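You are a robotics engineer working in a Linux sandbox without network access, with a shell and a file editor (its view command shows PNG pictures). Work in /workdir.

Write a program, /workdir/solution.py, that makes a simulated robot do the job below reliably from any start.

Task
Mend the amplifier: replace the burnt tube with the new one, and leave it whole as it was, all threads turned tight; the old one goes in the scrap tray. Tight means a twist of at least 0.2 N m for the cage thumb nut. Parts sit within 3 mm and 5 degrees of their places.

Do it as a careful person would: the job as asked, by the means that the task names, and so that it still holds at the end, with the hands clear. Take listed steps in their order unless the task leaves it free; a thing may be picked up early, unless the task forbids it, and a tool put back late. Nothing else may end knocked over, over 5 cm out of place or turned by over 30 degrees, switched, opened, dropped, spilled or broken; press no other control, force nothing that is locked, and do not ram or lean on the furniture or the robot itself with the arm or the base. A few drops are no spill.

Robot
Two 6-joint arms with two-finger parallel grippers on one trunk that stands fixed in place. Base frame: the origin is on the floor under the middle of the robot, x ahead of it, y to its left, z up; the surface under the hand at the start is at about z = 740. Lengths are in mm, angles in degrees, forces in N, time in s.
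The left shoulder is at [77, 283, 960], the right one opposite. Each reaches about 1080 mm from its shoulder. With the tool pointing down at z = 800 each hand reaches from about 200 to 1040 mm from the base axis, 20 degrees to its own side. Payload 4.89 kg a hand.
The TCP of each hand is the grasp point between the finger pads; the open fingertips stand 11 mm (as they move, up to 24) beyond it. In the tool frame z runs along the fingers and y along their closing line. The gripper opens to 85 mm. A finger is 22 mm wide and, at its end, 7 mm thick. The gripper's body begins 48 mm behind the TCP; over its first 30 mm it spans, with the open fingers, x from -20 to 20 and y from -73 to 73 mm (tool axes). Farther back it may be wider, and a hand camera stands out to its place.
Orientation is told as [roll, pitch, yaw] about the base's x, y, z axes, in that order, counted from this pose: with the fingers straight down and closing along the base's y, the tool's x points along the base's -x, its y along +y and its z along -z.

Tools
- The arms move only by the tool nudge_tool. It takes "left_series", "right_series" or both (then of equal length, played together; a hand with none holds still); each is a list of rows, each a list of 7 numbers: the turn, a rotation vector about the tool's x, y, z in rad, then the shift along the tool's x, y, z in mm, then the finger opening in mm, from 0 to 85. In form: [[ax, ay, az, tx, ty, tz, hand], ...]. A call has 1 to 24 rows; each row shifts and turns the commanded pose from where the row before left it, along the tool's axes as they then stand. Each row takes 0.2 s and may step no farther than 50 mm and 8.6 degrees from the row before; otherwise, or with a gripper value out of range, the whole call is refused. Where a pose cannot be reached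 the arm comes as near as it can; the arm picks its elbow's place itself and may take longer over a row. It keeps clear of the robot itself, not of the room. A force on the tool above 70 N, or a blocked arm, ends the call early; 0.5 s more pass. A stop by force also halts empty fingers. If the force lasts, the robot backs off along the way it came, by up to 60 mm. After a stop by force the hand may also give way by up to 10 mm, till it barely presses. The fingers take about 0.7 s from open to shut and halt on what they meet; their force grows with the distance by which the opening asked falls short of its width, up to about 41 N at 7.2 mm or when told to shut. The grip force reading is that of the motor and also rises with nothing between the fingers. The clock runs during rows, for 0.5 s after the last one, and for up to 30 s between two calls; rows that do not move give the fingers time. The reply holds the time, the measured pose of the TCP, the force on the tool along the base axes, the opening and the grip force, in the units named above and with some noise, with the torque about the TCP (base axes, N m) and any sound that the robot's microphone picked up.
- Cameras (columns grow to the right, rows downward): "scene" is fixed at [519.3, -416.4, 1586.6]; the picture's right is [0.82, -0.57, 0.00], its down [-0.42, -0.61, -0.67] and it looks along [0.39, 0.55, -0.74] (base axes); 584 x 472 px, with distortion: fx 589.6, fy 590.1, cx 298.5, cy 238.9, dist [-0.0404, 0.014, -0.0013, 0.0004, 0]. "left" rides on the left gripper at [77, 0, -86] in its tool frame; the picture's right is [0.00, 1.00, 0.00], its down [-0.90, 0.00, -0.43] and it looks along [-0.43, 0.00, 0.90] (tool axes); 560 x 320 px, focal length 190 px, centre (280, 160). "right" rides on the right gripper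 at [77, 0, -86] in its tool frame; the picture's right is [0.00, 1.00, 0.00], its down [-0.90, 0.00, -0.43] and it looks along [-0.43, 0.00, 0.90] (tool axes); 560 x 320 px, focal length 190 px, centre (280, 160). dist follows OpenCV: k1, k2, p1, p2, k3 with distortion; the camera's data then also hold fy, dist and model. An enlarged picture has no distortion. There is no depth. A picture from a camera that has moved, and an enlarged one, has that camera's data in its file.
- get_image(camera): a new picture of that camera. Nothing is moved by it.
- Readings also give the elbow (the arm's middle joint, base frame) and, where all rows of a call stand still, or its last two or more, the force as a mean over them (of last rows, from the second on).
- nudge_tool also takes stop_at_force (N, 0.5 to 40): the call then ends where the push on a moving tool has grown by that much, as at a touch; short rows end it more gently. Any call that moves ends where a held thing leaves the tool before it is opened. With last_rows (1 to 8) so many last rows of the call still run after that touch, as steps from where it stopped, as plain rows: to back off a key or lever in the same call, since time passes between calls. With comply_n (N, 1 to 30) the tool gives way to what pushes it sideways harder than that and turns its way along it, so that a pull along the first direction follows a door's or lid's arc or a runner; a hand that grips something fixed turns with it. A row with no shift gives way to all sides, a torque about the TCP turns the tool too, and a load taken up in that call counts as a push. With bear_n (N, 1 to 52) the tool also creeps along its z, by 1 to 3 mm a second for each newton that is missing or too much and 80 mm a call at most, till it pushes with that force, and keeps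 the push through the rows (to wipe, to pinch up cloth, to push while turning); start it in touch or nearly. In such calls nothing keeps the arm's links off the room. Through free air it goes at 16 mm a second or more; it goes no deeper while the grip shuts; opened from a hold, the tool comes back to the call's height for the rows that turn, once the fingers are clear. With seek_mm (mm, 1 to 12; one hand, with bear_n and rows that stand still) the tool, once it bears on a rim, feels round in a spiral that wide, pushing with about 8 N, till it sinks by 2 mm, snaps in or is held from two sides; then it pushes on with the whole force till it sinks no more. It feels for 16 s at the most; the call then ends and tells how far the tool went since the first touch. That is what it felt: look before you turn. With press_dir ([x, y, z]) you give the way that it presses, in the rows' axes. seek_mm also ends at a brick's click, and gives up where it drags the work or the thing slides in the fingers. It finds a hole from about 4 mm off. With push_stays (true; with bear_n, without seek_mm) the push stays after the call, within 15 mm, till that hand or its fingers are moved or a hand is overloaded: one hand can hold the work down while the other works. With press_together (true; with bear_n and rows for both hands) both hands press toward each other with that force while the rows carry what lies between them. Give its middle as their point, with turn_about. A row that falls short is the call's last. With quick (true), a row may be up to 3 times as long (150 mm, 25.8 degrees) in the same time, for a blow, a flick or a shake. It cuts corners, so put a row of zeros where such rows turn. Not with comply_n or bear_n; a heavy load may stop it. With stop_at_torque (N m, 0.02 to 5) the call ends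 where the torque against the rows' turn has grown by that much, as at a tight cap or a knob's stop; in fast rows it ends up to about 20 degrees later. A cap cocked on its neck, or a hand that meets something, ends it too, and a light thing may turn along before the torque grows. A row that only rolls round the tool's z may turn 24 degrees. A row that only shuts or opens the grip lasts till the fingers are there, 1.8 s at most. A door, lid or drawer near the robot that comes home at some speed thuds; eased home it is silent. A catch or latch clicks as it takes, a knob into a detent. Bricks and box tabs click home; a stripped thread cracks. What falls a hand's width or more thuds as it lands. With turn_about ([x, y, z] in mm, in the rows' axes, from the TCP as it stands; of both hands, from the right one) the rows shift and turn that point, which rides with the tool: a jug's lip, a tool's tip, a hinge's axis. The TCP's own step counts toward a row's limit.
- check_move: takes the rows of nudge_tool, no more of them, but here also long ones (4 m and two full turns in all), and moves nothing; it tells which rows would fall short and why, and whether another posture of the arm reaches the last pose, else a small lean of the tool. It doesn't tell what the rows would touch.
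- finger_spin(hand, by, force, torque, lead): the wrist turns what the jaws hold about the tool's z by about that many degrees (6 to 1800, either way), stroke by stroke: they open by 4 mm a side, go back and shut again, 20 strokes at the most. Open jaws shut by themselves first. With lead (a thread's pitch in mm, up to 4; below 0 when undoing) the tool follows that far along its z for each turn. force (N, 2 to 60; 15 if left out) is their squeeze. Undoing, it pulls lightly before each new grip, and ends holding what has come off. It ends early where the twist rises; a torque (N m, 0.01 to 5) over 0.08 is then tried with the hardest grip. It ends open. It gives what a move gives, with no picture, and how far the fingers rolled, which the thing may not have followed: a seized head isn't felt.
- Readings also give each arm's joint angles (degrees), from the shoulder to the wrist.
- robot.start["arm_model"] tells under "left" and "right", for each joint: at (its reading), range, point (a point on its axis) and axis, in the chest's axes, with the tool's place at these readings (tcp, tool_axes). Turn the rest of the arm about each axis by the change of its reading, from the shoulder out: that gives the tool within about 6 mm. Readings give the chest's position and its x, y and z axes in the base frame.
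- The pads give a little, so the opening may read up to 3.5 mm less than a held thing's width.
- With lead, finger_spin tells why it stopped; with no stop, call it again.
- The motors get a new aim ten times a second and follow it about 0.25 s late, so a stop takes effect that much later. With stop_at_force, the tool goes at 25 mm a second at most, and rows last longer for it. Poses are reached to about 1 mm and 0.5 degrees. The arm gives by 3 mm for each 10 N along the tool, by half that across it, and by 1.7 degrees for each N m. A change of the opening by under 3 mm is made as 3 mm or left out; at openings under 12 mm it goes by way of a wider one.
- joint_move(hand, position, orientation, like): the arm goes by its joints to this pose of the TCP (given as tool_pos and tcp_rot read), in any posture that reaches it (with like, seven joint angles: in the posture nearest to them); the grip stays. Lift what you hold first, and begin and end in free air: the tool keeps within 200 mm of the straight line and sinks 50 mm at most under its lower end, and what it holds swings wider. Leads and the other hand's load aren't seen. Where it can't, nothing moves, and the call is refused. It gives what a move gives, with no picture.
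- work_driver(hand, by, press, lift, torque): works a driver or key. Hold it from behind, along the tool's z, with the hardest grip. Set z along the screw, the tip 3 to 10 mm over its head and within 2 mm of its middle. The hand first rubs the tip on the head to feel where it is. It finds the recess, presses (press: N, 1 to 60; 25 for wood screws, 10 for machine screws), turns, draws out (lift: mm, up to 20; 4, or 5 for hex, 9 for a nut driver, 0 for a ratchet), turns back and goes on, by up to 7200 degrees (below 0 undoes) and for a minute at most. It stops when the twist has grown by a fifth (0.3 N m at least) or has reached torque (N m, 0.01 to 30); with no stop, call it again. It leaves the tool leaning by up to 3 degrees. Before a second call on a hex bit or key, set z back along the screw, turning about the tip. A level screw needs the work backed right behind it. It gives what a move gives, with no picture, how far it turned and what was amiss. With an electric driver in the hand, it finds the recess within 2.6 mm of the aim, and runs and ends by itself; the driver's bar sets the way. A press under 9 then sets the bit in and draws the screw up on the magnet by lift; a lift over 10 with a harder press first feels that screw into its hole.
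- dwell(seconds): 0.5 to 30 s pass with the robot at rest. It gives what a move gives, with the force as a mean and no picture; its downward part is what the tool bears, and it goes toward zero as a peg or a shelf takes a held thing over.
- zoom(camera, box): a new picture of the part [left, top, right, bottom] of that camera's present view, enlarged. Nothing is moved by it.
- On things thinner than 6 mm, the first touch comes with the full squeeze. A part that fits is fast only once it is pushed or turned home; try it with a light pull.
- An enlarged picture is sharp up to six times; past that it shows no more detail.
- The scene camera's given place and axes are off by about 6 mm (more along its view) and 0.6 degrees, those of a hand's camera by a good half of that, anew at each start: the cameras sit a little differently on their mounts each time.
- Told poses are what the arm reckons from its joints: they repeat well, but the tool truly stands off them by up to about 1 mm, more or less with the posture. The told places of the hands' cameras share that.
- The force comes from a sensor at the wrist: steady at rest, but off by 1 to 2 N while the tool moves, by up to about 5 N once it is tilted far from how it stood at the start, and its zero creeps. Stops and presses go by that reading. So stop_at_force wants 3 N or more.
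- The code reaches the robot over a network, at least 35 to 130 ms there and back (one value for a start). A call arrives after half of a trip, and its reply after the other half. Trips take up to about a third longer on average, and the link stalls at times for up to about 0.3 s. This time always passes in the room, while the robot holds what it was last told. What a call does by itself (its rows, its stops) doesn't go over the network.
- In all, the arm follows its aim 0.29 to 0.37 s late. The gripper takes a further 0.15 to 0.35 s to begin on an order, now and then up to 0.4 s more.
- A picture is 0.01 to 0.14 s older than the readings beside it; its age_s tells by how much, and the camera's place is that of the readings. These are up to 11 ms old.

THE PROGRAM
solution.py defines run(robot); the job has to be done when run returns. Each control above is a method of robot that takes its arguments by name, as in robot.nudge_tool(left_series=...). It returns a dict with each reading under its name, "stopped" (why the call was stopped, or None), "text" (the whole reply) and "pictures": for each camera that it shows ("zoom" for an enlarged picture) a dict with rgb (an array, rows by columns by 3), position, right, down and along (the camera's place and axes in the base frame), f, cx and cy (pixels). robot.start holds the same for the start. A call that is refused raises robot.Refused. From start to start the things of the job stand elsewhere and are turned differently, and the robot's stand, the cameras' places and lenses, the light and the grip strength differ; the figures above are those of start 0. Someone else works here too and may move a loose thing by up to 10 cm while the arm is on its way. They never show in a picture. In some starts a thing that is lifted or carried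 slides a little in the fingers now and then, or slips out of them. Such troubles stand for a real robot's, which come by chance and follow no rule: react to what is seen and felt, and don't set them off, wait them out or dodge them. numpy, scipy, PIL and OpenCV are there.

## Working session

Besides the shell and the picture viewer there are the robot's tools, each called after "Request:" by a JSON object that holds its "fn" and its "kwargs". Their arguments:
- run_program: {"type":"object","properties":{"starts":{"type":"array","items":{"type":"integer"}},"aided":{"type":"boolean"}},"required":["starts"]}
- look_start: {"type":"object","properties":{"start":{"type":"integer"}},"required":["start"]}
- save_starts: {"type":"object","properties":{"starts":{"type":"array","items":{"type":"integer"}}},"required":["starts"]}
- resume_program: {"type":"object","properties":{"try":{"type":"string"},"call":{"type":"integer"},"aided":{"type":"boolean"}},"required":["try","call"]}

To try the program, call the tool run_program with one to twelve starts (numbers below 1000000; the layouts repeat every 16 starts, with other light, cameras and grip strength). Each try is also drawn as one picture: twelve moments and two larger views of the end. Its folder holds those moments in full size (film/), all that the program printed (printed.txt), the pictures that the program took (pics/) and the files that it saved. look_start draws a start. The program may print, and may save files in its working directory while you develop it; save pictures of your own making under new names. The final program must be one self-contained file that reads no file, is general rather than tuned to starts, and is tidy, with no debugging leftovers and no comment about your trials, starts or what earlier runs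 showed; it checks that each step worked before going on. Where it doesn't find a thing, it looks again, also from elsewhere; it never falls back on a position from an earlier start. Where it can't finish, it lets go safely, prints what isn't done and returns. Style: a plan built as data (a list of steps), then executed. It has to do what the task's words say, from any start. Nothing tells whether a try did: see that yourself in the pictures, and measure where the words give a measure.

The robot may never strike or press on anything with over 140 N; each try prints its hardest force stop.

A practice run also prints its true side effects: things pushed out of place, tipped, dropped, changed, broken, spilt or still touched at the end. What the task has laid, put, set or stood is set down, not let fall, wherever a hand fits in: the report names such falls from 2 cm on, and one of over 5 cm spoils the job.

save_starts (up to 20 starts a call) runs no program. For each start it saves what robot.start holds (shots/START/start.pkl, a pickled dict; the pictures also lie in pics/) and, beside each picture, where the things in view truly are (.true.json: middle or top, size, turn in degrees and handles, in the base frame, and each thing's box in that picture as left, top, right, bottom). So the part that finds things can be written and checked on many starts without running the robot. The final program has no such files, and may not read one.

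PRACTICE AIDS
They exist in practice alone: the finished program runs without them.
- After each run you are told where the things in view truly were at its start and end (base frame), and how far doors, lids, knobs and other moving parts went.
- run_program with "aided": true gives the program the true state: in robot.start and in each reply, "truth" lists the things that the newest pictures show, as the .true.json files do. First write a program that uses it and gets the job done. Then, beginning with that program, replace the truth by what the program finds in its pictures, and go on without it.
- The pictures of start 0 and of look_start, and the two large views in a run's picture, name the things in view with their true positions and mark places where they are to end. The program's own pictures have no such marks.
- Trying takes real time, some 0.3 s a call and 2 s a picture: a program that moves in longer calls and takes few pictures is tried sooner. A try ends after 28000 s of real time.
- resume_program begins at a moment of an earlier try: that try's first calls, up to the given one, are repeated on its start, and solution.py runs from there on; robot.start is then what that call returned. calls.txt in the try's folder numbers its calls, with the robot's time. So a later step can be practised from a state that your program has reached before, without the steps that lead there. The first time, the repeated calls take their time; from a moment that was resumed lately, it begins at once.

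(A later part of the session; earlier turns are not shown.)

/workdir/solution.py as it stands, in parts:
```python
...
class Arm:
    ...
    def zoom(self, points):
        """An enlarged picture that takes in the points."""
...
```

View /workdir/runs/054_start1640/film.png

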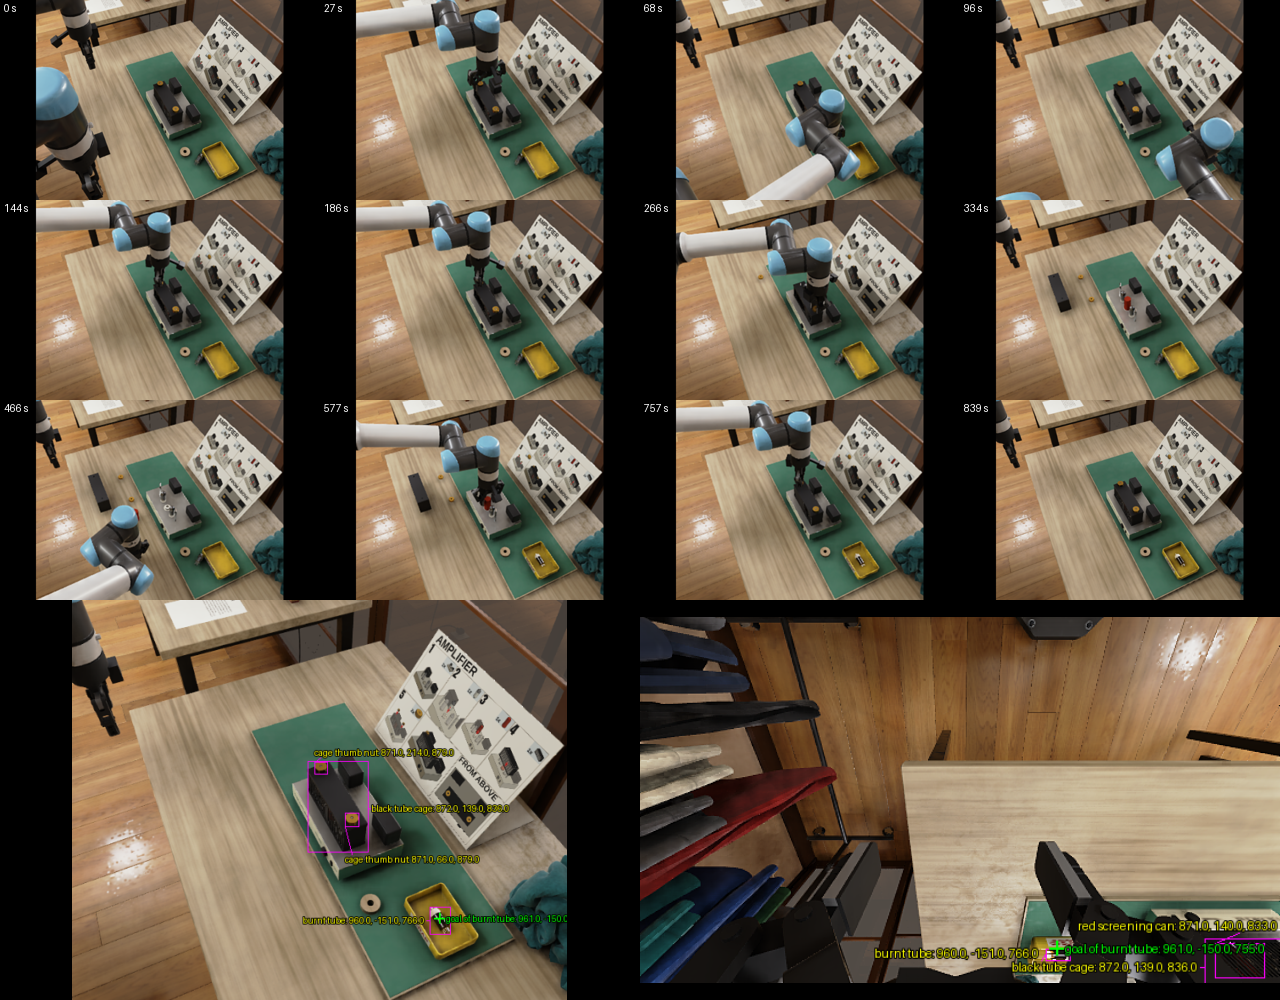

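```bash
cd /workdir; cmp solution.py runs/054_start1640/solution.py && echo same; python3 - <<'EOF'
import cv2,glob,numpy as np
fs=sorted(glob.glob('/workdir/runs/054_start1640/pics/*zoom.png'))[-12:]
ims=[cv2.putText(cv2.resize(cv2.imread(f),(320,183)),f.split('/')[-1][:3],(4,18),0,.6,(255,255,255),2) for f in fs]
cv2.imwrite('/tmp/m.png',np.vstack([np.hstack(ims[i:i+4]) for i in (0,4,8)]))
EOF
```

```text
same
```

View /tmp/m.png

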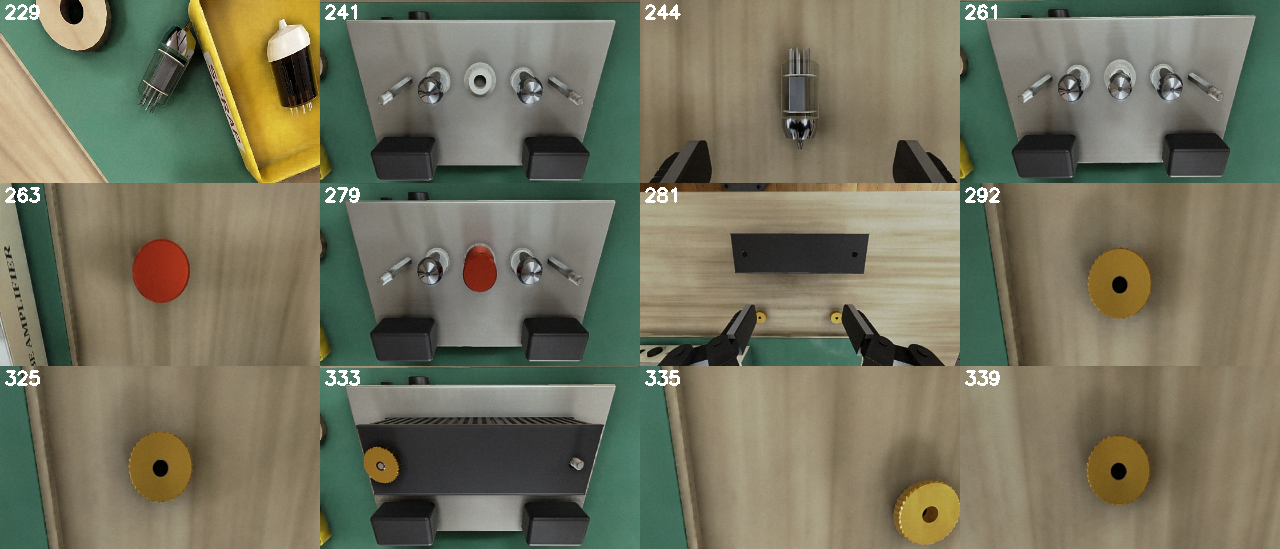

